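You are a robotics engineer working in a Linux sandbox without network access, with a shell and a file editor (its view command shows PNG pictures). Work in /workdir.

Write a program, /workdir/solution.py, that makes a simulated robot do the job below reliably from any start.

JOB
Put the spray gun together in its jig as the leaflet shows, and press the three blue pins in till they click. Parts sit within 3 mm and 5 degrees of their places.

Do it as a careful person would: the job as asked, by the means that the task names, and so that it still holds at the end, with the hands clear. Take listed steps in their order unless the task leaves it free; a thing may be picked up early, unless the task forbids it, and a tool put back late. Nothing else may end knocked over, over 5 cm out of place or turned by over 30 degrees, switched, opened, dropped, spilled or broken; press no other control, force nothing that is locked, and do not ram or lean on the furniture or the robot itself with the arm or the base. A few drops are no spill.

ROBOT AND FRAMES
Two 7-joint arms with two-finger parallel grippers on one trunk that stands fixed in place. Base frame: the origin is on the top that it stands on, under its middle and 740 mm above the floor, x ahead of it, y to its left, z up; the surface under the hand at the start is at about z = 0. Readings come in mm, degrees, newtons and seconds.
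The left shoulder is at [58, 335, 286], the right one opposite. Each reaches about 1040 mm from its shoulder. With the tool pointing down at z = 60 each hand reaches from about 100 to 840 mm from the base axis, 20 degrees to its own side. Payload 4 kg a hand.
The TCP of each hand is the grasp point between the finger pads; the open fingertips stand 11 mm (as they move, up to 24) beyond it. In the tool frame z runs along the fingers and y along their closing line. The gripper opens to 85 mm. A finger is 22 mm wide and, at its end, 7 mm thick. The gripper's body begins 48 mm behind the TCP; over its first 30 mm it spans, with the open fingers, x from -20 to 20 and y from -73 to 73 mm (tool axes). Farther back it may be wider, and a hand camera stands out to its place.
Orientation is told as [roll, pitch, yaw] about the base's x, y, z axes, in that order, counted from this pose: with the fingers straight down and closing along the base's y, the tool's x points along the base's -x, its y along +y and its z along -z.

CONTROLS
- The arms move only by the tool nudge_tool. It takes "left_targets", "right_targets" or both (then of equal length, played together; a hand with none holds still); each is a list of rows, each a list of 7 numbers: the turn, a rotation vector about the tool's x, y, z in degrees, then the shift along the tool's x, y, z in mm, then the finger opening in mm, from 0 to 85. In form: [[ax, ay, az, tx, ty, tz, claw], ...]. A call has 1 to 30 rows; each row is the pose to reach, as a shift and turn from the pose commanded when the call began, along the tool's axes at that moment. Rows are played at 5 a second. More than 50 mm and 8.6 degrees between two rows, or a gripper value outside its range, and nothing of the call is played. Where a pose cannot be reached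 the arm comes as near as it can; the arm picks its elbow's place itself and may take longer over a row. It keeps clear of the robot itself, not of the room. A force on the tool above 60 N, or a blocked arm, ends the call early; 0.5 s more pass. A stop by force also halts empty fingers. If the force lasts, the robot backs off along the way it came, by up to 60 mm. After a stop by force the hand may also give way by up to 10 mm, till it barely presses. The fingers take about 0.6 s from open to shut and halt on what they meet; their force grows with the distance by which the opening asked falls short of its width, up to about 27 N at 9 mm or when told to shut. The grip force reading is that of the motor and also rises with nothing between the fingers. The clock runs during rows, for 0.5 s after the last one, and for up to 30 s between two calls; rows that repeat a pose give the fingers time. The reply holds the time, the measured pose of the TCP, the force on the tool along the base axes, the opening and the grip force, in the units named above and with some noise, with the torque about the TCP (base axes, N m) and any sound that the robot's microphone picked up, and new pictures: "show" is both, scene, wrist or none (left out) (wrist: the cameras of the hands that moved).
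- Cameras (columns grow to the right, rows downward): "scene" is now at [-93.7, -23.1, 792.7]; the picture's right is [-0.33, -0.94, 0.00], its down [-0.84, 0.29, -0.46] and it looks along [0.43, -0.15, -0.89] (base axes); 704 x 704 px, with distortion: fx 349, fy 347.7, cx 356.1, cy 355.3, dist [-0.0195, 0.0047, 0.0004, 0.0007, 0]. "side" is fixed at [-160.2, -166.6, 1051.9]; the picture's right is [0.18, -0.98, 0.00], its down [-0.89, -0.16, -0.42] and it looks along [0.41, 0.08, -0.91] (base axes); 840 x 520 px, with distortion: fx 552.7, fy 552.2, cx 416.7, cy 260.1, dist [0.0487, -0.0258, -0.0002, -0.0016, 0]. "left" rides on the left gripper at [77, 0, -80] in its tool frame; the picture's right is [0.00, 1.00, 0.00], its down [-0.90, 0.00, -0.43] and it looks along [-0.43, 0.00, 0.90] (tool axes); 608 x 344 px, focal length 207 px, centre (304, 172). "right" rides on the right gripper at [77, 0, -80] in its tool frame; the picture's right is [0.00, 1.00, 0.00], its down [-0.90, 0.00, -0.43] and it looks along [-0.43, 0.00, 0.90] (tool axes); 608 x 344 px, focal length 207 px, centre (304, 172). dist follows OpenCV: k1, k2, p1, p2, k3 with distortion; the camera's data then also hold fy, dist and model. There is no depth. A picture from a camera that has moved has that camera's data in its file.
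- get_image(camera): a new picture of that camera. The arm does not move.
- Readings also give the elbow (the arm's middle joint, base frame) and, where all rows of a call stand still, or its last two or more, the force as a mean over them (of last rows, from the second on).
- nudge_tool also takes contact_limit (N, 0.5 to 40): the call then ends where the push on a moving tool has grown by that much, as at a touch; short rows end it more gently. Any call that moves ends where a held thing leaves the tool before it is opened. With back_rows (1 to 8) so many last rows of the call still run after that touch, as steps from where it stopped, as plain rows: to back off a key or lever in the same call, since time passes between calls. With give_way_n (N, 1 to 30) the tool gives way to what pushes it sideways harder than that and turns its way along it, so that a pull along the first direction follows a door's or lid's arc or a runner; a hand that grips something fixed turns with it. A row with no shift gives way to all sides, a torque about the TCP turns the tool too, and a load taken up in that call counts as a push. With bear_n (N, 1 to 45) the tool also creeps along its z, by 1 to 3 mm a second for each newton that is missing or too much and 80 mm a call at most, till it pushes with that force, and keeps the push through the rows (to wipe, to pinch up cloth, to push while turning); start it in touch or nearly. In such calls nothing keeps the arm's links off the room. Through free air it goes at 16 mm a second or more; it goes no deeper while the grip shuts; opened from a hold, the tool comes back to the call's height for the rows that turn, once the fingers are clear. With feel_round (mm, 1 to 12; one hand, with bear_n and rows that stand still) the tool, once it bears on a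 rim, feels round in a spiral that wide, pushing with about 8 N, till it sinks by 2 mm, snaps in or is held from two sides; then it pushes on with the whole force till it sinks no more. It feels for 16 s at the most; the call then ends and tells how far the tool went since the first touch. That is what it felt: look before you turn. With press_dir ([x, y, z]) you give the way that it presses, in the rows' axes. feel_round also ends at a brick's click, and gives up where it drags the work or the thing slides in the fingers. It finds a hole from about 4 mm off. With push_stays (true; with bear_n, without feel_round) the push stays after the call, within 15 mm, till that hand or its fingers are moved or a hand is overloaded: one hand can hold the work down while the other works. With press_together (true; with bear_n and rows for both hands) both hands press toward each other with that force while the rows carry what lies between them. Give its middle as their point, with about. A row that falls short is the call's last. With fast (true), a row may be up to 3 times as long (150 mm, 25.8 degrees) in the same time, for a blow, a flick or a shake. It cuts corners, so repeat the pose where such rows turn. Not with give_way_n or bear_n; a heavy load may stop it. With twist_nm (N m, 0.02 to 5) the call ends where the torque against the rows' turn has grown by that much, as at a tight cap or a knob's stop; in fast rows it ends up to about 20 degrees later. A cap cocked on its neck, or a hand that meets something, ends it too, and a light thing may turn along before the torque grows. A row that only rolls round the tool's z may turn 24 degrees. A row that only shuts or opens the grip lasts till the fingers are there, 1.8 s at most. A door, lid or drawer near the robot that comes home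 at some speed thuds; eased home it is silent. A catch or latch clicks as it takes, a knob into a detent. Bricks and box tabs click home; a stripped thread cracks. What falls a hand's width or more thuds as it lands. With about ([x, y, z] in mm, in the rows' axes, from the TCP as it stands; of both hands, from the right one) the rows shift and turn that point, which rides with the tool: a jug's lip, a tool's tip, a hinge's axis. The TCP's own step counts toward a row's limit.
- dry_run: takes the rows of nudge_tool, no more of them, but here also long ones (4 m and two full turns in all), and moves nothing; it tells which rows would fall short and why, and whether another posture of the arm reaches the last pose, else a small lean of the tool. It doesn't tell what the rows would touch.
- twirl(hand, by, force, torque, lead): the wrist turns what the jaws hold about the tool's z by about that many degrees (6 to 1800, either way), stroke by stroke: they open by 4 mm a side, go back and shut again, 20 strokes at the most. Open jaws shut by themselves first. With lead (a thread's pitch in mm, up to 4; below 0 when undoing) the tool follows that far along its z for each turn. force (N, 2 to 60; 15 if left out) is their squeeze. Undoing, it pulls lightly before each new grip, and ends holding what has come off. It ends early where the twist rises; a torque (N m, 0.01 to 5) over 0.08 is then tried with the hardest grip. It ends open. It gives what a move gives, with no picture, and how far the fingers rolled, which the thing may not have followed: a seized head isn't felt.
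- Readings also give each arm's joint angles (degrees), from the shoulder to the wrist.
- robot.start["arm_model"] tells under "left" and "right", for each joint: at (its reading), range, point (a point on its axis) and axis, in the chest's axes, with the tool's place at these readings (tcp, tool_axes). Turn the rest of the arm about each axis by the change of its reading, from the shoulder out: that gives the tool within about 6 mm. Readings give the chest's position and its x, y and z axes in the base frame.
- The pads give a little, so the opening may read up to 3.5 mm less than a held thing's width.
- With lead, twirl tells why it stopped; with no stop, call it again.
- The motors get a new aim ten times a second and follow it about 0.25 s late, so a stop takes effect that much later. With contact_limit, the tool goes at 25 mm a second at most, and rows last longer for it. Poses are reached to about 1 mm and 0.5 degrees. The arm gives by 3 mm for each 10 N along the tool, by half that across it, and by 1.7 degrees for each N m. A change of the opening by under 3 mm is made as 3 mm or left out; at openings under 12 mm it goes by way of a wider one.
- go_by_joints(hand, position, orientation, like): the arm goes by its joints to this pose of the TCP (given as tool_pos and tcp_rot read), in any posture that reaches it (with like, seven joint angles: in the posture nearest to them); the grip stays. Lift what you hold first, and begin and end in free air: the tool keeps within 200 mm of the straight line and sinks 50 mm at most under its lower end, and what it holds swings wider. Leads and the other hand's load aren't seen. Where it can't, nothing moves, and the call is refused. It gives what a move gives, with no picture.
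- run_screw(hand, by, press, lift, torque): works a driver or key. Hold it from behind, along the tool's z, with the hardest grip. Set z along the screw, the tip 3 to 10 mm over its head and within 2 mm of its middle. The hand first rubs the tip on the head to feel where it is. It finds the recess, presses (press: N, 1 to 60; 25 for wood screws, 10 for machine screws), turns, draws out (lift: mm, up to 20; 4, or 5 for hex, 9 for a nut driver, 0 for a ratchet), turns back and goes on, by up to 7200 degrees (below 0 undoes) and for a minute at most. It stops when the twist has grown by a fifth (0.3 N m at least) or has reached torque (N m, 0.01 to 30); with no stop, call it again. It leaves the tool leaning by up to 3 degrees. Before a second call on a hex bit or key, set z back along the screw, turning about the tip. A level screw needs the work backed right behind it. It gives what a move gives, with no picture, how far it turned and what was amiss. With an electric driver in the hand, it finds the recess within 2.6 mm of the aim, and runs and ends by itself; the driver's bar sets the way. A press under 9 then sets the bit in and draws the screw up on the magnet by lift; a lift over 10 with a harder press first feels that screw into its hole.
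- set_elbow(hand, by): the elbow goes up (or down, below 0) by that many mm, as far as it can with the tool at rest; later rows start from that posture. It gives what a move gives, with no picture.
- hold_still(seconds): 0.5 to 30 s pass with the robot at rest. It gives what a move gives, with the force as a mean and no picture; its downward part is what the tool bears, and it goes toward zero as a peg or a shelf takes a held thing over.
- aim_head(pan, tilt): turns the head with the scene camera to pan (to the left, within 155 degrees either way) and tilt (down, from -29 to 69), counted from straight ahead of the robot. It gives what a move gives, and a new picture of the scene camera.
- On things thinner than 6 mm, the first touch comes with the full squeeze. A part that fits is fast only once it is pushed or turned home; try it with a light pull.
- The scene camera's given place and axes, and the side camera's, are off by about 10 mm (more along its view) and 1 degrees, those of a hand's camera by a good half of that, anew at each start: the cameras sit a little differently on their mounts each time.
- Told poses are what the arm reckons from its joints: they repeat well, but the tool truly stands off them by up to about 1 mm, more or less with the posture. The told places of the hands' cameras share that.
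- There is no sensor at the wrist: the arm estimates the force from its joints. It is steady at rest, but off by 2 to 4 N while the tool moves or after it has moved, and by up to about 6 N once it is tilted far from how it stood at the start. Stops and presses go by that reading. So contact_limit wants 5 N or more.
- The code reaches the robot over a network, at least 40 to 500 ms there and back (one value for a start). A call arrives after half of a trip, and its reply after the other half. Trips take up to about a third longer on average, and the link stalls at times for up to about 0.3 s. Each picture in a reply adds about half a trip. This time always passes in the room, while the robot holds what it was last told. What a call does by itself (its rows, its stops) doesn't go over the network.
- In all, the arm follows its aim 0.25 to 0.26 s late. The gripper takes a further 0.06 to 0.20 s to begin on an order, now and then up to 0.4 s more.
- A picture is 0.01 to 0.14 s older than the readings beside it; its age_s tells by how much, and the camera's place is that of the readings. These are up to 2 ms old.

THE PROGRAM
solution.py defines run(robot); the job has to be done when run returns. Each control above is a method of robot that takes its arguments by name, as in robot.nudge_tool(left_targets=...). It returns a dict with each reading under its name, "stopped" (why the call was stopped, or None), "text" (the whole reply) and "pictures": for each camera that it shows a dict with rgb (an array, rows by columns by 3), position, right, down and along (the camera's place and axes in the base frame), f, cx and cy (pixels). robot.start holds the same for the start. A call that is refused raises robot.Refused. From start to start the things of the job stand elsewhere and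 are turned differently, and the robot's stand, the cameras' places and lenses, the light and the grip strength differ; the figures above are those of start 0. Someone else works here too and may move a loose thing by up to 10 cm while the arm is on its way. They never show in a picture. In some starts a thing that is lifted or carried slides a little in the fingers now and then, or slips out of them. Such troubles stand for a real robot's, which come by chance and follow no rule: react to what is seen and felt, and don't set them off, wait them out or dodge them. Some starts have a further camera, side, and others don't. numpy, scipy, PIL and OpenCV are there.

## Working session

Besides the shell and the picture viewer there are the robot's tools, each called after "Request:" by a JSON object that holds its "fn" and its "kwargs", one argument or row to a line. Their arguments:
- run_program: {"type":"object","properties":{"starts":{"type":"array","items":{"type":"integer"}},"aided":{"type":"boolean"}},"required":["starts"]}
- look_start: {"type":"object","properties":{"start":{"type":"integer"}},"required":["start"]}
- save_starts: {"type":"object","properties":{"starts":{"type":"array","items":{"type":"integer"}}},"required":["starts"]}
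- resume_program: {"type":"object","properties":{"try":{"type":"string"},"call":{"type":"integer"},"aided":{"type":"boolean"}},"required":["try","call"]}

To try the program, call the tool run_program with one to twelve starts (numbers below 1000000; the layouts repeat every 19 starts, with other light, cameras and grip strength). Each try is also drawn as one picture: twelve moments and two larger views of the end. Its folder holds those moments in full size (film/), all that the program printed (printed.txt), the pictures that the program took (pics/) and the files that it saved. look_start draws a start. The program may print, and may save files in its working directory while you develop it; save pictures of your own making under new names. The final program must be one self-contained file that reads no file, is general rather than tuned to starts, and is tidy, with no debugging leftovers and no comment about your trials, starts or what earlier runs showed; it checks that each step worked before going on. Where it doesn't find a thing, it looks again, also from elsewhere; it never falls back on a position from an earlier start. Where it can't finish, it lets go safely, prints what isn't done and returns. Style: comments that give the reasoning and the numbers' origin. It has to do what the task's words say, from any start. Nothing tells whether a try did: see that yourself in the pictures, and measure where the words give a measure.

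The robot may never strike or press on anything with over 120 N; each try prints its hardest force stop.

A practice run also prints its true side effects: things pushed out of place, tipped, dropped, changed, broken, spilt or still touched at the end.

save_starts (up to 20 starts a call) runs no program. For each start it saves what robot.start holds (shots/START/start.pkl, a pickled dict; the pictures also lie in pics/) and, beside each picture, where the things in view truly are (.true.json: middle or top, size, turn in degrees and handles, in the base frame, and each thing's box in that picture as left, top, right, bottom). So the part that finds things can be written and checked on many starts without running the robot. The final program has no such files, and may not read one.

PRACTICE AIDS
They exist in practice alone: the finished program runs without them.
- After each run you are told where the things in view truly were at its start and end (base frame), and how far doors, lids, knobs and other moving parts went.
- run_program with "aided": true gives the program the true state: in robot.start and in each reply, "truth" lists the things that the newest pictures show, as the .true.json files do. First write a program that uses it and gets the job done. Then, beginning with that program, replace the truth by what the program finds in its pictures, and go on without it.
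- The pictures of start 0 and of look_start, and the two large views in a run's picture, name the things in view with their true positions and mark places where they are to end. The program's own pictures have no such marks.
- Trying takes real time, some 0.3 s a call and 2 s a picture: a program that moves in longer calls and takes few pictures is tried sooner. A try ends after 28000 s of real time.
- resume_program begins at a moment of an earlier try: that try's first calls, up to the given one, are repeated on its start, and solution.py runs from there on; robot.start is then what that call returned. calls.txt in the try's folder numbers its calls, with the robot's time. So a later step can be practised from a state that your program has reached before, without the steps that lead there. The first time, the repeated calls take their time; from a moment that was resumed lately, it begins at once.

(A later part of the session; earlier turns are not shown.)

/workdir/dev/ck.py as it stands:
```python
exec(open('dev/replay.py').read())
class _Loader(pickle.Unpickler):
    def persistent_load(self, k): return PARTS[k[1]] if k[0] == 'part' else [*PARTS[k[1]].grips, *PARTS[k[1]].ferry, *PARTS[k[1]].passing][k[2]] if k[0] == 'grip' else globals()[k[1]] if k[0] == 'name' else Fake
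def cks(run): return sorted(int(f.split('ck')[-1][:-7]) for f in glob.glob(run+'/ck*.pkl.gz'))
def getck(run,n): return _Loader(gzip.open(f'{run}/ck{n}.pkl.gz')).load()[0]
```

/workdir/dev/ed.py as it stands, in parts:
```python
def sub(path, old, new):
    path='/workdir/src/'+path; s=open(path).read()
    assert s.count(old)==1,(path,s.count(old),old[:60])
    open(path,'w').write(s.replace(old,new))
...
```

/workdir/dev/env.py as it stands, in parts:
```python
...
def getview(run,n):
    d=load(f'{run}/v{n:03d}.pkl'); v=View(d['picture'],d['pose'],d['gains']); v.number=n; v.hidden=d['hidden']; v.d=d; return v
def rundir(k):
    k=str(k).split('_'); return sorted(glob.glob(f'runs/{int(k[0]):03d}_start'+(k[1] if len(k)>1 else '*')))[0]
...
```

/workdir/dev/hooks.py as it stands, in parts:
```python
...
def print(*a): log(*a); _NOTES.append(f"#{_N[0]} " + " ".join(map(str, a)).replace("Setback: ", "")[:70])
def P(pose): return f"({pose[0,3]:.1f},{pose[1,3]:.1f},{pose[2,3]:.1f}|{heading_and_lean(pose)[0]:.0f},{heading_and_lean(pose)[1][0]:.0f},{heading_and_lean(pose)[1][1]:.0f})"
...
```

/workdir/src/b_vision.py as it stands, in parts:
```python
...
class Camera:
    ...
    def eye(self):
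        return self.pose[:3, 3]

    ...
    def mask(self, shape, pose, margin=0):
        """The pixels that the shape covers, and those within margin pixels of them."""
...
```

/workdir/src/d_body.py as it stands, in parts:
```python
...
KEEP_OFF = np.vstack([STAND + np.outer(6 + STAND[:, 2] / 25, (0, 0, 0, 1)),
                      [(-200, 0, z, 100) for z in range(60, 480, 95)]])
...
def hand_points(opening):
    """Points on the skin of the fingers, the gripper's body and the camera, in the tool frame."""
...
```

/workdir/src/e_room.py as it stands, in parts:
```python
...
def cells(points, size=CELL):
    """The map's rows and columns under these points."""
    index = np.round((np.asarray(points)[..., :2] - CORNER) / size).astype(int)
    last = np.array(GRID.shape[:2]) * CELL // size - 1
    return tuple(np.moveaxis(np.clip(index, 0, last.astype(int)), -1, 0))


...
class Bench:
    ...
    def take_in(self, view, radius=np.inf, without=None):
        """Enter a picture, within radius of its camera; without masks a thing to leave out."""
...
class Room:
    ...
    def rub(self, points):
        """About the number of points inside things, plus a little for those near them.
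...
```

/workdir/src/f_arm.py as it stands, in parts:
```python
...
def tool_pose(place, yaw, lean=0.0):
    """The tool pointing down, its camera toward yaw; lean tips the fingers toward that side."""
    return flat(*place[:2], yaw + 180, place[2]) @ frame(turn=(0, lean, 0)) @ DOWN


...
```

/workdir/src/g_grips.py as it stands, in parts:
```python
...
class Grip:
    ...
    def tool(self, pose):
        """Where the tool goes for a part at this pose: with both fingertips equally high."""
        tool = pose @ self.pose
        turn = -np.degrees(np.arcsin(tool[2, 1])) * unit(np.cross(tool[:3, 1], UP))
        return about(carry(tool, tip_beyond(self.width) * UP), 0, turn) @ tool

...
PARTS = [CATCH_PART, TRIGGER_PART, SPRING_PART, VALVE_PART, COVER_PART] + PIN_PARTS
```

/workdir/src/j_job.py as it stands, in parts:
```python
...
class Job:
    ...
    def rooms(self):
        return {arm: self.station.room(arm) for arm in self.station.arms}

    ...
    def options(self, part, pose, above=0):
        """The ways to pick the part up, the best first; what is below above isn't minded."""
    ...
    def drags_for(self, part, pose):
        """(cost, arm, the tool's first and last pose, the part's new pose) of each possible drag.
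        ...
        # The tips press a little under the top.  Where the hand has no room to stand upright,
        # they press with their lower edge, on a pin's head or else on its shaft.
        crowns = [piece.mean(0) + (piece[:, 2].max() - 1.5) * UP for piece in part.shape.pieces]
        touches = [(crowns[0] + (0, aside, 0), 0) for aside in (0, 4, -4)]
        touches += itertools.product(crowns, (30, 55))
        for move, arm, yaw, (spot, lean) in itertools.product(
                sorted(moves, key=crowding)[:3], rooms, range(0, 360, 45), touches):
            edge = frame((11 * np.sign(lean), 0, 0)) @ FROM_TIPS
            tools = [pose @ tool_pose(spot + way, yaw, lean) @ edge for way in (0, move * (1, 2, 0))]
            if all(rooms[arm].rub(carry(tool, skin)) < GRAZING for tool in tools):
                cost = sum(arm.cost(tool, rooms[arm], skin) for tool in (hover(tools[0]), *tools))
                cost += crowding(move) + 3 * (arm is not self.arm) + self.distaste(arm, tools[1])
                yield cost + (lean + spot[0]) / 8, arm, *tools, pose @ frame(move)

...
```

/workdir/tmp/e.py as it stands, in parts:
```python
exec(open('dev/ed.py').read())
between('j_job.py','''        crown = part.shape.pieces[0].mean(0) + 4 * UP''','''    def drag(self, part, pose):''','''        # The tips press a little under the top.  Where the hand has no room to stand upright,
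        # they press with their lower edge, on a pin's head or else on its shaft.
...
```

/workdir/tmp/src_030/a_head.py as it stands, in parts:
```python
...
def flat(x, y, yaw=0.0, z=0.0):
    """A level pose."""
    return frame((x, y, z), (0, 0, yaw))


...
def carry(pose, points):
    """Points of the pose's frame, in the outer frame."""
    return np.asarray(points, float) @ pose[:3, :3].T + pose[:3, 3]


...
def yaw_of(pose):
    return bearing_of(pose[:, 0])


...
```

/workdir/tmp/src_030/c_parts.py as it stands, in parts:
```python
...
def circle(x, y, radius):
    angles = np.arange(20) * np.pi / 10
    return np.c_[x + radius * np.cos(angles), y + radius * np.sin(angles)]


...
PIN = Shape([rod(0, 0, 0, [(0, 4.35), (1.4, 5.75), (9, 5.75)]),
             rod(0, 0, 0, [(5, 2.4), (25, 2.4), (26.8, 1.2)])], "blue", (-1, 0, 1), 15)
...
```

```bash
cd /workdir && sed -n '453,640p' runs/035_start145/log.txt | grep -v "fit v\|blob" | cut -c1-190 | tail -110
```

```text
  #235 670s r nu (304.4,-36.9,22.5|75,-0,60) gap 12.0 F[0, 0, 0]  
      TRUTH push pin [297, -61, 7, -17, 90]
  #236 672s r nu (304.2,-37.2,70.9|75,-0,60) gap 12.0 F[0, 0, -1] off[1.2 0.8 0.3]  
      TRUTH push pin [297, -61, 55, -17, 90]
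   REFUSED go_by_joints [ 423. -121.   85.] [ 37.  33. -18. 126.  75.  40.  40.] go_by_joints was refused: it found no way there; nothing moved
  #237 685s r go (412.8,-113.2,83.9|-47,8,-33) q[44,37,-17,119,66,49,20] off[ 1.3 -0.1  0.3]  
      TRUTH push pin [427, -123, 60, -148, 10]
  #238 687s r go (423.9,-121.3,85.8|-20,0,-30) q[36,34,-19,125,76,40,40] off[ 2.   0.4 -0.3]  
      TRUTH push pin [575, -123, 26, 84, 0]
      TRUTH push pin [438, -126, 61, -123, 2]
  #240 690s r nu (424.4,-121.9,62.3|-20,-0,-30) gap 11.7 F[-1, -2, 3] off[ 1.4  0.3 -0.4]  
      TRUTH push pin [439, -127, 38, -123, 1]
    lower pin 2 short 1.0
  #241 691s r nu (424.2,-120.8,61.3|-20,-0,-30) gap 17.7 F[0, 1, 0] off[ 0.3 -0.7 -1. ]  
  #242 694s r nu (415.7,-117.9,103.3|-20,0,-30) gap 85.2 F[-3, 1, -2]  
    sits pin 2 True
  #244 699s r go (439.8,-126.5,101.8|-30,-0,-0) q[14,34,-20,106,16,44,107]  
  #245 700s r nu (439.6,-126.3,83.0|-30,-0,-0) gap 0.0 F[0, 1, 0]  
  #246 705s r nu (440.6,-126.4,62.8|-30,-0,-0) gap 0.0 F[-2, 1, 3] TOUCH snap
      TRUTH push pin [439, -127, 25, -123, 1]
  #247 707s r nu (440.0,-126.3,98.0|-30,0,-0) gap 85.2 F[-1, 1, -1]  
===== pin 3 at call 247
    options (724.9,-265.0,5.7|[  0.   0. 114.]) 120 rF84:47.4 rD0:inf rD1:inf lD0:inf rub 37.6
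  #248 720s r go (666.9,-191.9,107.5|137,11,34) q[31,54,2,71,39,62,-93]  
  #249 721s r go (687.6,-198.0,108.7|120,0,40) q[36,56,14,68,33,60,-106]  
    options (720.9,-252.3,6.6|[   5.7    3.7 -113.8]) 0 rF9:56.8 rD0:inf rD1:inf lD0:inf rub 6.6
  #251 725s r go (707.3,-150.6,87.5|144,0,13) q[26,56,12,61,1,57,-56]  
  #252 727s r go (716.2,-254.2,77.6|156,0,0) q[7,60,0,50,0,70,-30]  
      TRUTH leaflet [465, -340, 133, 177, 0]
  #253 729s r nu (715.3,-254.1,76.7|156,-0,-0) gap 0.0 F[-1, 1, -1]  
  #254 734s r nu (717.4,-254.6,35.9|156,-0,0) gap 0.0 F[-1, 1, 2] TOUCH 
      TRUTH push pin [716, -264, 6, -25, 90]
  #255 736s r nu (730.3,-260.0,35.6|156,-0,1) gap 0.0 F[0, -1, 6]  
      TRUTH push pin [723, -267, 6, -24, 90]
  #256 739s r nu (728.5,-259.4,75.0|156,-0,0) gap 84.9 F[0, 1, -2]  
DRAG pin 3
    dragged from (720.9,-252.3,6.6|[   5.7    3.7 -113.8]) to (726.3,-254.8,6.6|[  -0.    -0.  -113.9])
    options (726.3,-254.8,6.6|[  -0.    -0.  -113.9]) 120 rF40:41.0 rF34:52.5 rD0:inf rD1:inf rub 8.6
  #257 741s r go (726.8,-174.5,87.0|140,-0,6) q[19,60,11,48,-5,68,-53]  
  #258 745s r go (720.6,-232.8,122.0|90,-0,25) q[22,67,12,32,13,89,-107]  
    options (728.6,-254.5,6.6|[   5.4    3.5 -113.7]) 0 rF9:19.2 rF3:19.4 rF49:24.8 rF33:28.3 rub 0.0
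  #260 754s r go (727.8,-254.6,72.4|246,0,-9) q[7,69,-11,33,18,84,51]  
  #262 759s r nu (727.7,-257.6,27.4|246,-0,-10) gap 25.2 F[-2, 2, 0]  
  #263 760s r nu (727.7,-257.6,27.4|246,-0,-10) gap 11.7 F[-2, 2, 0]  
  #264 762s r nu (727.6,-257.9,75.6|246,-0,-10) gap 11.7 F[-3, 0, -1] off[ 0.3 -0.5 -0.5]  
      TRUTH push pin [723, -267, 54, -24, 90]
  #265 767s r go (769.8,-214.4,74.6|-30,-0,-15) q[9,62,-13,50,26,60,125] off[ 0.4  0.3 -0.7]  
      TRUTH push pin [780, -220, 54, 61, 94]
  #266 771s r nu (769.4,-214.0,27.4|-30,-0,-15) gap 11.7 F[-2, 1, 1] off[-0.2  0.1 -0.7]  
      TRUTH push pin [780, -220, 7, 61, 94]
    lower pin 3 short 0.0
  #267 772s r nu (769.4,-214.0,27.3|-30,-0,-15) gap 17.7 F[-2, 0, 0] off[-1.  -0.3  1.5]  
      TRUTH push pin [781, -221, 5, 57, 79]
  #268 775s r nu (765.4,-211.2,71.7|-30,0,-15) gap 85.2 F[-3, -1, -1]  
    options (768.4,-213.3,5.8|[  0.   0. -30.]) 120 rD0:3.0 rD1:4.4 lD0:7.1 lD1:9.0 rub 0.0
  #269 782s r go (747.9,-218.6,65.3|197,0,21) q[13,53,10,74,-20,35,23]  
  #270 783s r go (745.0,-219.9,64.0|180,-0,25) q[24,52,24,80,-30,27,12]  
    options (769.6,-214.3,6.6|[  1.5   5.4 -30. ]) 0 rD0:2.4 rD1:4.2 lD0:6.9 lD1:8.9 rub 0.0
  #272 790s r go (765.9,-84.7,93.3|150,0,55) q[53,66,35,68,36,36,-100]  
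  #274 794s r go (749.4,-202.6,62.0|150,-0,55) q[36,59,12,88,86,36,-137]  
  #276 798s r nu (762.8,-210.6,26.4|150,0,49) gap 26.1 F[-1, 0, 0]  
  #277 800s r nu (762.8,-210.6,26.4|150,0,49) gap 12.0 F[-1, 0, 0]  
  #278 802s r nu (762.9,-210.4,73.2|150,0,49) gap 12.0 F[-2, 2, 0] off[ 1.3  0.1 -0.7]  
      TRUTH push pin [781, -221, 53, 57, 80]
   REFUSED go_by_joints [408.  -2.  86.] [ 54.  32.  -0. 126. 100.  16.  50.] go_by_joints was refused: it found no way there; nothing moved
   REFUSED go_by_joints [444. -23.  85.] [ 37.  34. -18. 125. 102.  28.  31.] go_by_joints was refused: it found no way there; nothing moved
  #279 809s r go (647.1,-116.1,71.8|230,11,15) q[3,50,-32,87,48,37,-8] UNLIKE[34,36,-17,123,105,31,9] stopped (right hand): the held thing left the tool; the commanded pose is now the measur
      TRUTH push pin [657, -147, 5, -54, 81]
  #280 811s r nu (647.0,-116.4,122.2|230,11,15) gap 0.0 F[-2, 0, -2]  
      TRUTH push pin [657, -147, 6, -90, 90]
   TRAVEL FAILED 278 (408.4,-1.9,85.8|20,0,-30) stopped (right hand): the held thing left the tool
Setback: stopped (right hand): the held thing left the tool.
  #281 812s r nu (646.9,-116.4,122.0|230,11,15) gap 6.0 F[-2, 0, -2]  
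  #282 815s r nu (641.9,-117.8,166.0|230,12,15) gap 85.2 F[-2, 1, -1]  
===== pin 3 at call 282
    options (641.3,-116.5,5.8|[0. 0. 0.]) 120 rD1:6.3 lD1:9.7 rF3:15.4 rF2:15.4 rub 8.0
  #283 818s r go (624.2,-134.1,63.9|210,0,25) q[6,44,-15,101,18,13,-1]  
    options (643.0,-147.6,6.4|[ 0.1  4.2 -2.7]) 0 rD1:5.4 lD1:9.1 rF2:15.2 rF3:15.4 rub 0.2
  #285 822s r go (612.7,-15.8,77.2|199,0,32) q[43,44,14,101,-12,5,-4]  
  #286 826s r go (599.4,16.8,88.7|188,0,40) q[69,50,41,103,-76,6,33]  
  #287 828s r go (586.5,-35.1,101.7|177,-0,48) q[84,60,63,112,-109,12,48]  
  #289 831s r go (621.8,-146.7,64.2|177,0,48) q[70,64,61,120,-146,29,92]  
    options (642.7,-147.2,5.7|[ 0.   0.  -1.4]) 0 rF2:14.8 rF3:14.9 rF12:15.9 rD1:16.0 rub 0.0
  #291 837s r go (638.9,-147.1,68.1|178,0,16) q[52,58,59,90,-60,49,21]  
  #292 839s r go (647.2,-146.7,70.5|179,0,0) q[33,57,35,66,-32,66,1]  
  #294 844s r nu (649.0,-146.7,25.8|179,-0,-6) gap 25.2 F[0, 1, 1]  
  #295 845s r nu (649.0,-146.7,25.8|179,-0,-6) gap 11.7 F[0, 1, 1]  
  #296 847s r nu (649.1,-147.1,74.4|179,-0,-6) gap 11.7 F[-2, 0, -3] off[ 0.6 -0.3 -2.2]  
      TRUTH push pin [657, -147, 56, -90, 90]
  #297 851s r go (530.9,139.9,72.8|180,0,-0) q[48,61,11,48,-10,71,-40] off[ 0.1 -0.1 -2. ]  
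      TRUTH push pin [540, 140, 55, -121, 95]
  #298 854s r nu (531.4,139.8,25.5|180,0,-0) gap 11.7 F[-1, 0, 1] off[ 0.6 -0.2 -2.3]  
      TRUTH push pin [541, 140, 8, -120, 95]
    lower pin 3 short -0.5
  #299 855s r nu (531.5,139.9,25.6|180,0,-0) gap 17.1 F[-1, 0, 1] off[2.5 0.9 0.8]  
      TRUTH push pin [543, 139, 5, -46, 79]
  #300 858s r nu (531.4,140.0,70.1|180,-0,-0) gap 85.2 F[0, 2, -1]  
    options (526.6,140.0,5.8|[0. 0. 0.]) 120 rD0:2.9 rD1:4.4 lD0:9.5 lD1:9.7 rub 0.0
  #301 862s r go (509.7,122.5,63.2|210,0,25) q[50,46,1,92,22,19,-38]  
    options (529.9,139.6,6.5|[ 0.   4.7 -0.8]) 0 rD0:2.5 rD1:4.2 lD0:8.3 lD1:9.1 rub 0.0
  #303 866s r go (492.7,177.2,72.8|200,0,35) q[67,49,13,91,44,18,-80]  
  #304 870s r go (476.7,145.8,82.6|189,-0,45) q[57,49,-13,99,91,44,-131]  
  #305 872s r go (458.7,29.9,92.8|179,-0,55) q[50,51,-26,117,104,70,-157]  
  #307 874s r go (506.3,140.2,60.7|179,0,55) q[68,58,0,93,88,50,-143]  
  #309 879s r nu (522.4,140.3,25.5|179,0,49) gap 25.2 F[-1, 0, 0]  
  #310 880s r nu (522.4,140.3,25.6|179,0,49) gap 11.7 F[-1, 0, 0]  
  #311 882s r nu (521.9,139.7,73.5|179,0,49) gap 11.7 F[-2, 1, -2] off[ 1.   0.4 -0.9]  
      TRUTH push pin [542, 139, 54, -46, 80]
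  #312 886s r go (484.8,166.9,78.4|148,0,17) q[52,60,-14,55,31,70,-104] off[ 1.4 -0.1 -0.5]  
      TRUTH push pin [491, 163, 51, -47, 48]
```

```bash
cd /workdir && sed -n '150,302p' src/i_find.py; cat dev/replay.py
```

```text
    def ground(self, spot):
        """The height of what a small thing at this spot would lie on."""
        def within(corners, pose):
            local = carry(inverse(pose), spot)[:2]
            return cv2.pointPolygonTest(np.float32(corners[:, :2]), local.tolist(), False) >= 0

        station = self.station
        if station.case is SHELL and any(PLAN.mask(part.shape, station.jig @ place)[cells(spot)]
                                         for part, place in station.fitted.items()):
            return LEVER
        if within(OUTLINE, station.jig) and not within(WINDOW, station.jig):
            return TOP if station.case is GUN else BED if within(POCKET, station.jig) else FLOOR
        for shape, pose in [(PLATE, station.jig), *station.slabs.items()]:
            if within(cv2.convexHull(np.float32(shape.corners[:, :2]))[:, 0], pose):
                return shape.top(np.eye(4))
        return 0

    def locate(self, part, views, pose):
        """The pose of a part that rests at about this one, and how well it fits the pictures."""
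        view = views[-1]
        if part is SPRING_PART:  # only the first picture is from straight above, as its fits want
            if part.stands(pose):
                return fit_ring(views[0], pose)
            seen, share = fit_coil(view, pose)
            return (seen, share) if len(views) == 1 else (pose, share * (apart(seen, pose)[0] < 6))
        if part.shape is PIN and not part.stands(pose):
            return fit_pin(part, views, pose)
        level, sigma = fit_near(part, [view], pose, LEVEL), ASKEW
        if part is CATCH_PART and any(map(self.ground, carry(pose, CATCH.corners[::3]))):
            sigma = FALLEN
        elif part.shape.size < 100:
            return level  # there is nothing to prop it up, or its tilt wouldn't show
        # One picture leaves the height open, so a second is searched along its line of sight.
        ray = unit(carry(pose, part.shape.middle) - views[0].eye)
        askew, share = max((fit_near(part, views, shifted(pose, far * ray), sigma)
                            for far in (0, -12, 12)[:2 * len(views) - 1]), key=lambda find: find[1])
        # A wide thing that isn't on the bench itself is likely to be propped on something.
        propped = part.shape.size > 150 and pose[2, 3] > part.rests[0][2, 3] + 2
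        if share < level[1] + (-0.05 if propped else 0.12):
            return level
        return fit_near(part, [view], askew, LEVEL)  # the arm errs differently in each picture

    def sightings(self, part, views):
        """Rough poses of the part on the bench, the likeliest first.

        The spring is a mere speck from afar, so the block that it is kept on stands for it.
        """
        shape, rest = (BLOCK, np.eye(4)) if part is SPRING_PART else (part.shape, part.rests[0])
        finds = [find for view in views for find in search(view, shape, rest)]
        for score, pose in sorted(finds, key=lambda find: -find[0])[:4]:
            if score > 0.33 and self.station.jig_distance(carry(pose, shape.middle)) > 0:
                if shape is BLOCK:
                    self.station.note_slab(BLOCK, pose)
                    pose = pose @ lying(20) @ part.rests[0]
                yield pose

    def forget(self, part, pose):
        """The old pictures no longer count where the part would be at this pose."""
        for view in self.station.overviews:
            margin = 2 + int(12 * view.f[0] / np.linalg.norm(view.eye - pose[:3, 3]))  # 12 mm
            view.hidden |= view.mask(part.shape, pose, margin)

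    def bears(self, part, level, spot):
        """Whether the part can lie on this level there: a long one may lie across the jig."""
        if part.shape.size < 100:
            return level == self.ground(spot)
        return level == 0 or (level in (FLOOR, RIM, TOP)
                              and self.station.jig_distance(spot) < part.shape.size / 3)

    def candidates(self, part, view, near, close):
        """(merit, pose) of each good fit of the part, on any of its sides and on any level.

        The usual side, the bench and the place where it is expected are the more likely.
        """
        levels = (0, SEAT, FLOOR, BED, RIM, LEVER, TOP)
        for rest, level in itertools.product(part.rests, levels):
            def wanted(spot):
                return close(spot) and self.bears(part, level, spot)

            if part is SPRING_PART and part.stands(rest):
                rough = [fit_ring(view, flat(*near[:2], 0, level) @ rest)[::-1]]
            else:  # a pin on its head is a mere dot from above: it counts only on the open bench
                backdrop = "bench" if part.stands(rest) else None
                rough = search(view, part.shape, lying(level) @ rest, backdrop, wanted)[:3]
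            for score, pose in rough:
                middle = carry(pose, part.shape.middle)
                # The leaflet shows the parts too, but with no bench round them.
                around = view.colours["bench"][view.mask(part.shape, pose, 12) > 0]
                if score > 0.3 and wanted(middle) and (level or around.sum() > 100):
                    pose, share = self.locate(part, [view], pose)
                    doubt = (np.linalg.norm(middle - near) + level * (part.shape.size > 100)) / 200
                    # On the bench a toppled catch comes to 1.7, the valve's brass to 1.25.
                    odd = rest is not part.rests[0]
                    least = 1.4 * (odd and part is CATCH_PART and level == 0)
                    if share > SURE and score + share > least:
                        yield score + share - doubt - 0.15 * odd, pose

    def spot(self, part, view, near):
        """The part's pose in a close picture, or None if it isn't anywhere near that point."""
        station = self.station
        pins = [(station.jig @ place)[:3, 3] for done, place in station.fitted.items()
                if done.shape is PIN]

        def close(spot):
            """A part may have been moved by 100 mm; a pin that is already in isn't meant."""
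            return (np.linalg.norm((spot - near)[:2]) < 140 + part.shape.size / 2
                    and all(np.linalg.norm((spot - pin)[:2]) > 14 for pin in pins))

        if part is SPRING_PART:
            for score, pose in search(view, BLOCK, np.eye(4), None, close)[:1]:
                if score > 0.5:
                    station.note_slab(BLOCK, pose)
        finds = list(self.candidates(part, view, near, close))
        on_post = station.jig @ part.places[0]
        if part in (CATCH_PART, TRIGGER_PART) and close(on_post[:3, 3]):
            for turn in (0, -20, 20):  # a post through a lever spoils the image of its colour
                pose, share = fit_near(part, [view], on_post @ flat(0, 0, turn), LEVEL)
                if share > 0.7:
                    finds.append((2 * share, pose))
        marked = brass_poses(view) if part is VALVE_PART and not finds else ()
        if part is COVER_PART:  # the shell has the same outline, 14 mm under the cover's place
            finds = [find for find in finds if apart(find[1], station.jig)[0] > RIM - 5]
            marked = label_poses(view, station.jig) if station.jig_distance(near) < 100 else ()
        for pose in marked:
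            pose, share = fit_near(part, [view], pose, ASKEW)
            if share > SURE:
                finds.append((2 * share, pose))
        if not finds:
            return None
        pose, self.proof = max(finds, key=lambda find: find[0])[1], view
        station.take_in(view, radius=1.2 * view.eye[2], without=view.mask(part.shape, pose, 3))
        return pose

    def guesses(self, part, last):
        """Poses near which the part may be, in the order in which they are worth a look."""
        station = self.station
        if last is not None:
            yield last
        yield from self.sightings(part, station.overviews)
        for arm in station.arms:
            if arm not in station.parked:
                station.park(arm)
        for aim in HEAD_AIMS[:3]:
            yield from self.sightings(part, [station.overview(aim)])
        yield part.lying_at(station.jig[:3, 3])
        # At last the hands look over the bench, from the jig outward; the kit is laid out near it.
        # A picture spans a good 200 mm each way.
        spots = box(np.arange(50, 900, 190), np.arange(-700, 701, 200), (0,))
        for spot in sorted(spots, key=station.jig_distance):
            on_bench = distance_to(station.bench.bare)[cells(spot)] < 120
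            if on_bench and station.jig_distance(spot) < 420:
                yield part.lying_at(spot)
exec(open('dev/env.py').read())
class Fake:
    class Refused(Exception): pass
def station_at(run,n):
    d=gett(run,n); st=Station.__new__(Station); st.reply=d['reply']; st.robot=Fake; st.jig=d['jig']; st.heights=np.float32(d['heights'])
    st.arms=[Arm(st,'right'),Arm(st,'left')]; st.parked=set()
    arm=next(a for a in st.arms if a.side==d['side'])
    if d['load'] is not None: arm.load=(globals()[d['shape']],d['load'])
    return st,arm,d['goal']
def P(pose): return f"({pose[0,3]:.1f},{pose[1,3]:.1f},{pose[2,3]:.1f}|{heading_and_lean(pose)[0]:.0f},{heading_and_lean(pose)[1][0]:.0f},{heading_and_lean(pose)[1][1]:.0f})"
```

```bash
cd /workdir && cat > tmp/q.py <<'E'
exec(open('dev/ck.py').read())
def case(r,n,vn,pose=None):
    run=rundir(r); job=getck(run,n); st=job.station; st.heights=None
    part=next(p for p in PARTS if p not in st.fitted)
    pose=job.last.get(part) if pose is None else pose
    if vn:
        view=getview(run,vn); st.take_in(view, radius=1.2*view.eye[2], without=view.mask(part.shape,pose,3))
    return job,part,pose
CASES=[('35_86',146,0,None),('35_145',247,250,flat(720.9,-252.3,-113.8,6.6)),('35_145',203,0,None),('35_83',145,0,None)]
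if __name__=='__main__':
  ims=[]
  for c in CASES:
    job,part,pose=case(*c)
    t=time.time(); D=sorted(job.drags_for(part,pose),key=lambda d:d[0]); print(c[:2],part.name,pose[:3,3],round(yaw_of(pose)),len(D),round(time.time()-t,1))
    for c,arm,a,b,m in D[:4]: print('  ',round(c,1),arm.side,P(a),P(b),round(job.rooms()[arm].rub(carry(a,hand_points(0))),1))
    W=job.options(part,pose)[:3]; print('   opts',[(w.arm.side,round(w.cost,1),P(w.grip.tool(w.pose))) for w in W])
    h=job.rooms()[job.arm].close; r,cc=cells(pose[:3,3]); H=np.pad(h,70)[r:r+140,cc:cc+140]
    im=cv2.applyColorMap(np.uint8(np.clip(np.sqrt(np.float32(H)/300)*255,0,255)),cv2.COLORMAP_TURBO); im[H==0]=(40,40,40)
    im=cv2.resize(im[::-1,::-1],None,fx=3,fy=3,interpolation=cv2.INTER_NEAREST)
    for p in carry(pose,PIN.corners): cv2.circle(im,(int(210-1.5*(p[1]-pose[1,3])),int(210-1.5*(p[0]-pose[0,3]))),1,(255,255,255),-1)
    for b in KEEP_OFF[:3]: cv2.circle(im,(int(210-1.5*(b[1]-pose[1,3])),int(210-1.5*(b[0]-pose[0,3]))),int(1.5*b[3]),(255,0,255),1)
    ims.append(im)
  cv2.imwrite('tmp/a.png',np.vstack([np.hstack(ims[:2]),np.hstack(ims[2:])]))
E
python3 tmp/q.py
```

```text
('35_86', 146) pin 3 [ 43.42 -24.07   6.45] -94 0 0.3
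   opts [('right', np.float64(inf), '(44.0,-14.9,24.2|86,0,55)'), ('right', np.float64(inf), '(43.9,-16.7,26.0|86,0,47)'), ('left', np.float64(inf), '(44.0,-14.9,24.2|86,0,55)')]
('35_145', 247) pin 3 [ 720.9 -252.3    6.6] -114 72 0.4
   14.6 right (715.8,-253.9,34.9|156,0,0) (726.8,-258.7,34.9|156,0,0) 2.0
   16.1 right (715.8,-253.9,34.9|156,0,0) (721.5,-241.0,34.9|156,0,0) 2.0
   19.5 right (714.7,-243.0,33.6|111,-0,55) (720.3,-230.2,33.6|111,-0,55) 2.6
   22.4 left (714.7,-243.0,33.6|111,-0,55) (720.3,-230.2,33.6|111,-0,55) 2.6
   opts [('right', np.float64(37.8), '(720.4,-253.4,28.0|246,0,-15)'), ('right', np.float64(inf), '(725.2,-242.6,23.6|66,-0,60)'), ('right', np.float64(inf), '(724.5,-244.1,25.5|66,0,52)')]
('35_145', 203) pin 2 [627.23 -74.02   6.43] -139 114 0.7
   29.0 left (610.4,-86.1,33.6|176,-0,30) (618.2,-95.3,33.6|176,-0,30) 0.4
   30.1 left (611.2,-84.4,33.6|131,-0,30) (619.0,-93.6,33.6|131,-0,30) 1.2
   30.7 left (624.8,-73.8,37.0|86,-0,30) (632.6,-82.9,37.0|86,-0,30) 1.2
   30.9 left (613.0,-83.9,33.6|86,-0,30) (620.8,-93.0,33.6|86,-0,30) 0.3
   opts [('right', np.float64(inf), '(634.2,-68.0,24.2|41,0,56)'), ('right', np.float64(inf), '(632.9,-69.2,25.9|41,0,48)'), ('left', np.float64(inf), '(634.2,-68.0,24.2|41,0,56)')]
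('35_83', 145) pin 2 [530.03  69.65   5.73] -89 0 0.3
   opts [('left', np.float64(56.7), '(530.1,68.5,27.1|-89,-0,-15)'), ('left', np.float64(59.9), '(530.0,70.2,27.4|-89,-0,-30)'), ('right', np.float64(61.6), '(530.1,68.5,27.1|-89,-0,-15)')]
```

View /workdir/tmp/a.png

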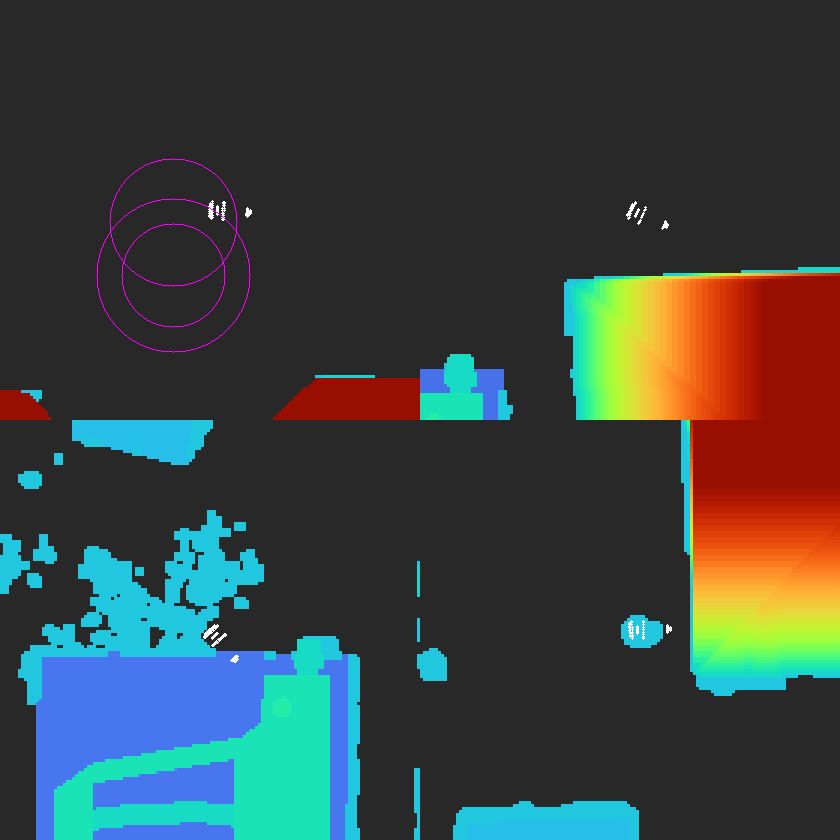

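```bash
cd /workdir && python3 - <<'E'
exec(open('dev/ed.py').read())
sub('j_job.py', """            tools = [pose @ tool_pose(spot + way, yaw, lean) @ edge for way in (0, move * (1, 2, 0))]
""", """            tools = [pose @ tool_pose(at, yaw, lean) @ edge
                     for at in (spot, spot + move * (1, 2, 0))]
""")
E
awk 'length>100{print FILENAME": "FNR": "length}' src/*.py; python3 dev/build.py dev/hooks.py; rm -rf tmp/src_035; cp -r src tmp/src_035; df -h /workdir | tail -1
```

```text
/dev/vda        252G   20G   62G  25% /
```

Request:
{"fn": "run_program", "kwargs": {
  "starts": [183,202,89,90],
  "aided": true
}}

```text
start 183: the program ran to its end; ended at 710 s after 246 calls; force stops 0; side effects: none; picture: runs/036_start183/film.png
truly, at the start (base frame, mm): safety catch middle [622.0, 123.0, 10.0], turned -6.0 degrees; trigger middle [791.0, 228.0, 10.0], turned 121.0 degrees; gun valve middle [745.0, -77.0, 10.0], turned -180.0 degrees; gun cover middle [209.0, 59.0, 7.0], turned -157.0 degrees; trigger spring middle [797.0, -57.0, 25.0], turned 167.0 degrees; push pin middle [712.0, 146.0, 6.0], turned 131.0 degrees; push pin middle [617.0, -83.0, 7.0], turned -30.0 degrees; push pin middle [716.0, -264.0, 6.0], turned -115.0 degrees; leaflet middle [465.0, -318.0, 133.0], turned -177.0 degrees; gun shell middle [501.0, -64.0, 20.0], turned -180.0 degrees
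truly, at the end (base frame, mm): safety catch middle [474.0, 2.0, 19.0], turned 179.0 degrees; trigger middle [502.0, -54.0, 20.0], turned -180.0 degrees; gun valve middle [524.0, -50.0, 20.0], turned 180.0 degrees; gun cover middle [502.0, -65.0, 27.0], turned 180.0 degrees; trigger spring middle [522.0, -120.0, 20.0], turned 180.0 degrees; push pin middle [576.0, -123.0, 25.0], turned 88.0 degrees; push pin middle [440.0, -128.0, 25.0], turned -141.0 degrees; push pin middle [424.0, 2.0, 25.0], turned -158.0 degrees; leaflet middle [465.0, -318.0, 133.0], turned -177.0 degrees; gun shell middle [502.0, -65.0, 20.0], turned -180.0 degrees
#165 DRAG pin 2 | #243 The spray gun is put together. [710s]

start 202: the program ran to its end; ended at 724 s after 244 calls; force stops 0; side effects: none; picture: runs/036_start202/film.png
truly, at the start (base frame, mm): safety catch middle [622.0, 123.0, 10.0], turned -6.0 degrees; trigger middle [791.0, 228.0, 10.0], turned 121.0 degrees; gun valve middle [745.0, -77.0, 10.0], turned 180.0 degrees; gun cover middle [209.0, 59.0, 7.0], turned -157.0 degrees; trigger spring middle [796.0, -57.0, 25.0], turned 167.0 degrees; push pin middle [712.0, 146.0, 6.0], turned 131.0 degrees; push pin middle [617.0, -83.0, 7.0], turned -30.0 degrees; push pin middle [715.0, -264.0, 6.0], turned -115.0 degrees; leaflet middle [464.0, -318.0, 133.0], turned -177.0 degrees; gun shell middle [501.0, -64.0, 20.0], turned -180.0 degrees
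truly, at the end (base frame, mm): safety catch middle [474.0, 2.0, 19.0], turned 180.0 degrees; trigger middle [502.0, -54.0, 20.0], turned 179.0 degrees; gun valve middle [523.0, -49.0, 20.0], turned 180.0 degrees; gun cover middle [502.0, -65.0, 27.0], turned -180.0 degrees; trigger spring middle [522.0, -120.0, 20.0], turned 0.0 degrees; push pin middle [439.0, -128.0, 25.0], turned 176.0 degrees; push pin middle [575.0, -123.0, 25.0], turned 79.0 degrees; push pin middle [423.0, 2.0, 25.0], turned -102.0 degrees; leaflet middle [464.0, -318.0, 133.0], turned -177.0 degrees; gun shell middle [502.0, -64.0, 20.0], turned -180.0 degrees
#69 stopped (left hand): the held thing left the tool. | #133 stopped (right hand): the held thing left the tool. | #204 DRAG pin 3 | #242 The spray gun is put together. [724s]

start 89: the program ran to its end; ended at 637 s after 231 calls; force stops 0; side effects: none; picture: runs/036_start89/film.png
truly, at the start (base frame, mm): safety catch middle [44.0, -84.0, 10.0], turned -141.0 degrees; trigger middle [196.0, 31.0, 10.0], turned -88.0 degrees; gun valve middle [278.0, 64.0, 10.0], turned -90.0 degrees; gun cover middle [244.0, -521.0, 7.0], turned 177.0 degrees; trigger spring middle [328.0, 126.0, 25.0], turned -85.0 degrees; push pin middle [146.0, 92.0, 6.0], turned -65.0 degrees; push pin middle [147.0, 202.0, 6.0], turned 81.0 degrees; push pin middle [75.0, 75.0, 6.0], turned -35.0 degrees; leaflet middle [503.0, -209.0, 133.0], turned -91.0 degrees; pump manifold middle [340.0, 330.0, 28.0], turned -90.0 degrees; parts block middle [306.0, 124.0, 11.0], turned -85.0 degrees; plunger seal middle [240.0, 277.0, 5.0], turned -90.0 degrees; gun shell middle [264.0, -199.0, 20.0], turned -90.0 degrees; plunger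 seal middle [240.0, 341.0, 5.0], turned -90.0 degrees; brass ring middle [170.0, 277.0, 5.0], turned -90.0 degrees; plunger seal middle [240.0, 405.0, 5.0], turned -90.0 degrees
truly, at the end (base frame, mm): safety catch middle [198.0, -225.0, 19.0], turned -91.0 degrees; trigger middle [254.0, -197.0, 20.0], turned -91.0 degrees; gun valve middle [249.0, -176.0, 20.0], turned -91.0 degrees; gun cover middle [264.0, -198.0, 27.0], turned -90.0 degrees; trigger spring middle [321.0, -178.0, 20.0], turned -91.0 degrees; push pin middle [324.0, -125.0, 25.0], turned 166.0 degrees; push pin middle [198.0, -276.0, 25.0], turned 88.0 degrees; push pin middle [328.0, -261.0, 25.0], turned 101.0 degrees; ceramic plunger middle [240.0, 735.0, 20.0], turned -90.0 degrees; ceramic plunger middle [240.0, 793.0, 20.0], turned -90.0 degrees; ceramic plunger middle [240.0, 851.0, 20.0], turned -90.0 degrees; brass ring middle [170.0, 405.0, 5.0], turned -90.0 degrees; plunger seal middle [240.0, 405.0, 5.0], turned -90.0 degrees; leaflet middle [529.0, 570.0, 133.0], turned -90.0 degrees; brass ring middle [170.0, 341.0, 5.0], turned -90.0 degrees
#223 The spray gun is put together. [637s]

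start 90: the program ran to its end; ended at 610 s after 225 calls; force stops 0; side effects: none; picture: runs/036_start90/film.png
truly, at the start (base frame, mm): safety catch middle [396.0, 206.0, 10.0], turned -64.0 degrees; trigger middle [166.0, -6.0, 10.0], turned -68.0 degrees; gun valve middle [327.0, 45.0, 10.0], turned -90.0 degrees; gun cover middle [276.0, -560.0, 7.0], turned 9.0 degrees; trigger spring middle [337.0, 131.0, 25.0], turned -91.0 degrees; push pin middle [72.0, 143.0, 6.0], turned -137.0 degrees; push pin middle [81.0, 93.0, 6.0], turned -180.0 degrees; push pin middle [561.0, 31.0, 6.0], turned -162.0 degrees; leaflet middle [563.0, -228.0, 133.0], turned -86.0 degrees; gun shell middle [314.0, -199.0, 20.0], turned -90.0 degrees; pump manifold middle [390.0, 330.0, 28.0], turned -90.0 degrees; plunger seal middle [290.0, 277.0, 5.0], turned -90.0 degrees; plunger seal middle [290.0, 341.0, 5.0], turned -90.0 degrees; parts block middle [315.0, 131.0, 11.0], turned -91.0 degrees; plunger seal middle [290.0, 405.0, 5.0], turned -90.0 degrees; leaflet middle [579.0, 570.0, 133.0], turned -90.0 degrees
truly, at the end (base frame, mm): safety catch middle [248.0, -225.0, 19.0], turned -90.0 degrees; trigger middle [304.0, -198.0, 20.0], turned -91.0 degrees; gun valve middle [299.0, -177.0, 20.0], turned -90.0 degrees; gun cover middle [314.0, -198.0, 27.0], turned -90.0 degrees; trigger spring middle [370.0, -177.0, 20.0], turned -90.0 degrees; push pin middle [378.0, -261.0, 25.0], turned -88.0 degrees; push pin middle [373.0, -125.0, 25.0], turned 151.0 degrees; push pin middle [248.0, -276.0, 25.0], turned -7.0 degrees; ceramic plunger middle [290.0, 735.0, 20.0], turned -90.0 degrees; ceramic plunger middle [290.0, 793.0, 20.0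], turned -90.0 degrees; brass ring middle [220.0, 405.0, 5.0], turned -90.0 degrees; plunger seal middle [290.0, 405.0, 5.0], turned -90.0 degrees
#53 the trigger isn't where it was. | #174 DRAG pin 3 | #190 stopped (right hand): the held thing left the tool. | #225 The spray gun is put together. [610s]
```

```bash
cd /workdir && for r in 183 202 90; do grep -B9 -A3 "^DRAG" runs/036_start$r/log.txt | grep -v "fit v\|blob" | cut -c1-200; echo; done; grep -h "REFUSED nudge" runs/036_*/log.txt
```

```text
  #159 466s l nu (583.9,-82.9,64.2|180,-0,25) gap 0.0 F[0, -2, -2]  
  #160 468s l go (594.9,-77.4,68.7|164,-0,26) q[43,49,0,84,27,25,-48]  
  #161 470s l go (606.1,-72.2,74.3|147,-0,28) q[30,48,-12,87,34,19,-33]  
  #162 472s l go (617.1,-66.6,79.8|131,-0,30) q[17,51,-25,86,30,19,-5]  
  #163 477s l nu (624.2,-75.2,38.3|131,-0,30) gap 0.0 F[1, 1, 4]  
      TRUTH push pin [618, -84, 7, -37, 96]
  #164 481s l nu (642.1,-60.2,26.3|130,0,30) gap 0.0 F[-5, -1, 7]  
      TRUTH push pin [624, -78, 14, 10, 180]
  #165 483s l nu (638.3,-48.9,64.3|131,-0,30) gap 0.0 F[1, 0, 0]  
DRAG pin 2
    dragged from (627.3,-73.7,6.4|[   4.9    1.8 -139.3]) to (648.6,-55.5,6.4|[  -0.    -0.  -139.4])
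    options (648.6,-55.5,6.4|[  -0.    -0.  -139.4]) 120 lF2:18.0 lF3:18.0 lF5:18.1 lF8:18.1 rub 0.0
  #166 485s l go (618.4,-47.6,64.7|143,-0,27) q[25,50,-14,87,26,20,-18]  

    options (720.9,-251.9,6.6|[   5.8    3.7 -114.6]) 0 rF9:52.8 rD0:inf rD1:inf lD0:inf rub 6.1
  #199 591s r nu (724.1,-231.7,121.3|90,-0,25) gap 0.0 F[2, -1, 1]  
  #200 594s r go (718.6,-170.1,90.2|139,0,6) q[20,60,11,50,-4,68,-54]  
  #201 596s r go (716.1,-254.1,79.7|155,-0,0) q[7,60,1,50,-1,70,-31]  
  #202 601s r nu (717.2,-253.8,35.3|155,-0,1) gap 0.0 F[1, 1, 8]  
      TRUTH push pin [716, -264, 6, -25, 90]
  #203 603s r nu (727.0,-258.3,35.7|155,-0,0) gap 0.0 F[0, 1, 5]  
      TRUTH push pin [721, -266, 6, -25, 90]
  #204 605s r nu (727.1,-258.8,78.2|155,-0,0) gap 0.0 F[-2, 1, 0]  
DRAG pin 3
    dragged from (720.9,-251.9,6.6|[   5.8    3.7 -114.6]) to (726.4,-254.4,6.6|[  -0.    -0.  -114.7])
    options (726.4,-254.4,6.6|[  -0.    -0.  -114.7]) 120 rF40:41.0 rF34:52.5 rF37:54.4 rD0:inf rub 8.6
  #205 608s r go (725.6,-173.8,90.0|139,-0,7) q[20,60,11,49,-5,68,-54]  

  #169 472s r nu (552.4,64.9,64.6|120,0,25) gap 0.0 F[1, 1, 1]  
  #170 473s r go (550.1,58.5,66.5|131,0,35) q[55,62,1,59,35,72,-118]  
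  #171 475s r go (544.7,46.6,71.0|153,-0,55) q[69,60,13,83,58,55,-132]  
  #172 480s r nu (558.1,39.8,34.7|153,-0,55) gap 0.0 F[0, 0, 2] TOUCH 
      TRUTH push pin [561, 31, 6, 105, 90]
  #173 482s r nu (554.0,53.4,32.4|153,-0,55) gap 0.0 F[-2, 1, 4]  
      TRUTH push pin [559, 38, 6, 108, 90]
  #174 484s r nu (541.6,58.0,67.9|153,-0,55) gap 0.0 F[1, -1, -1]  
      TRUTH push pin [560, 36, 6, 108, 90]
DRAG pin 3
    dragged from (573.1,34.8,6.6|[   8.1    1.3 -161.7]) to (571.2,40.5,6.6|[  -0.    -0.  -161.9])
    options (571.2,40.5,6.6|[  -0.    -0.  -161.9]) 120 rF58:29.3 rF70:31.3 lF58:31.8 rF61:32.9 rub 1.2
  #175 487s r go (541.4,66.2,65.4|120,-0,25) q[51,62,0,53,24,75,-119]  
```

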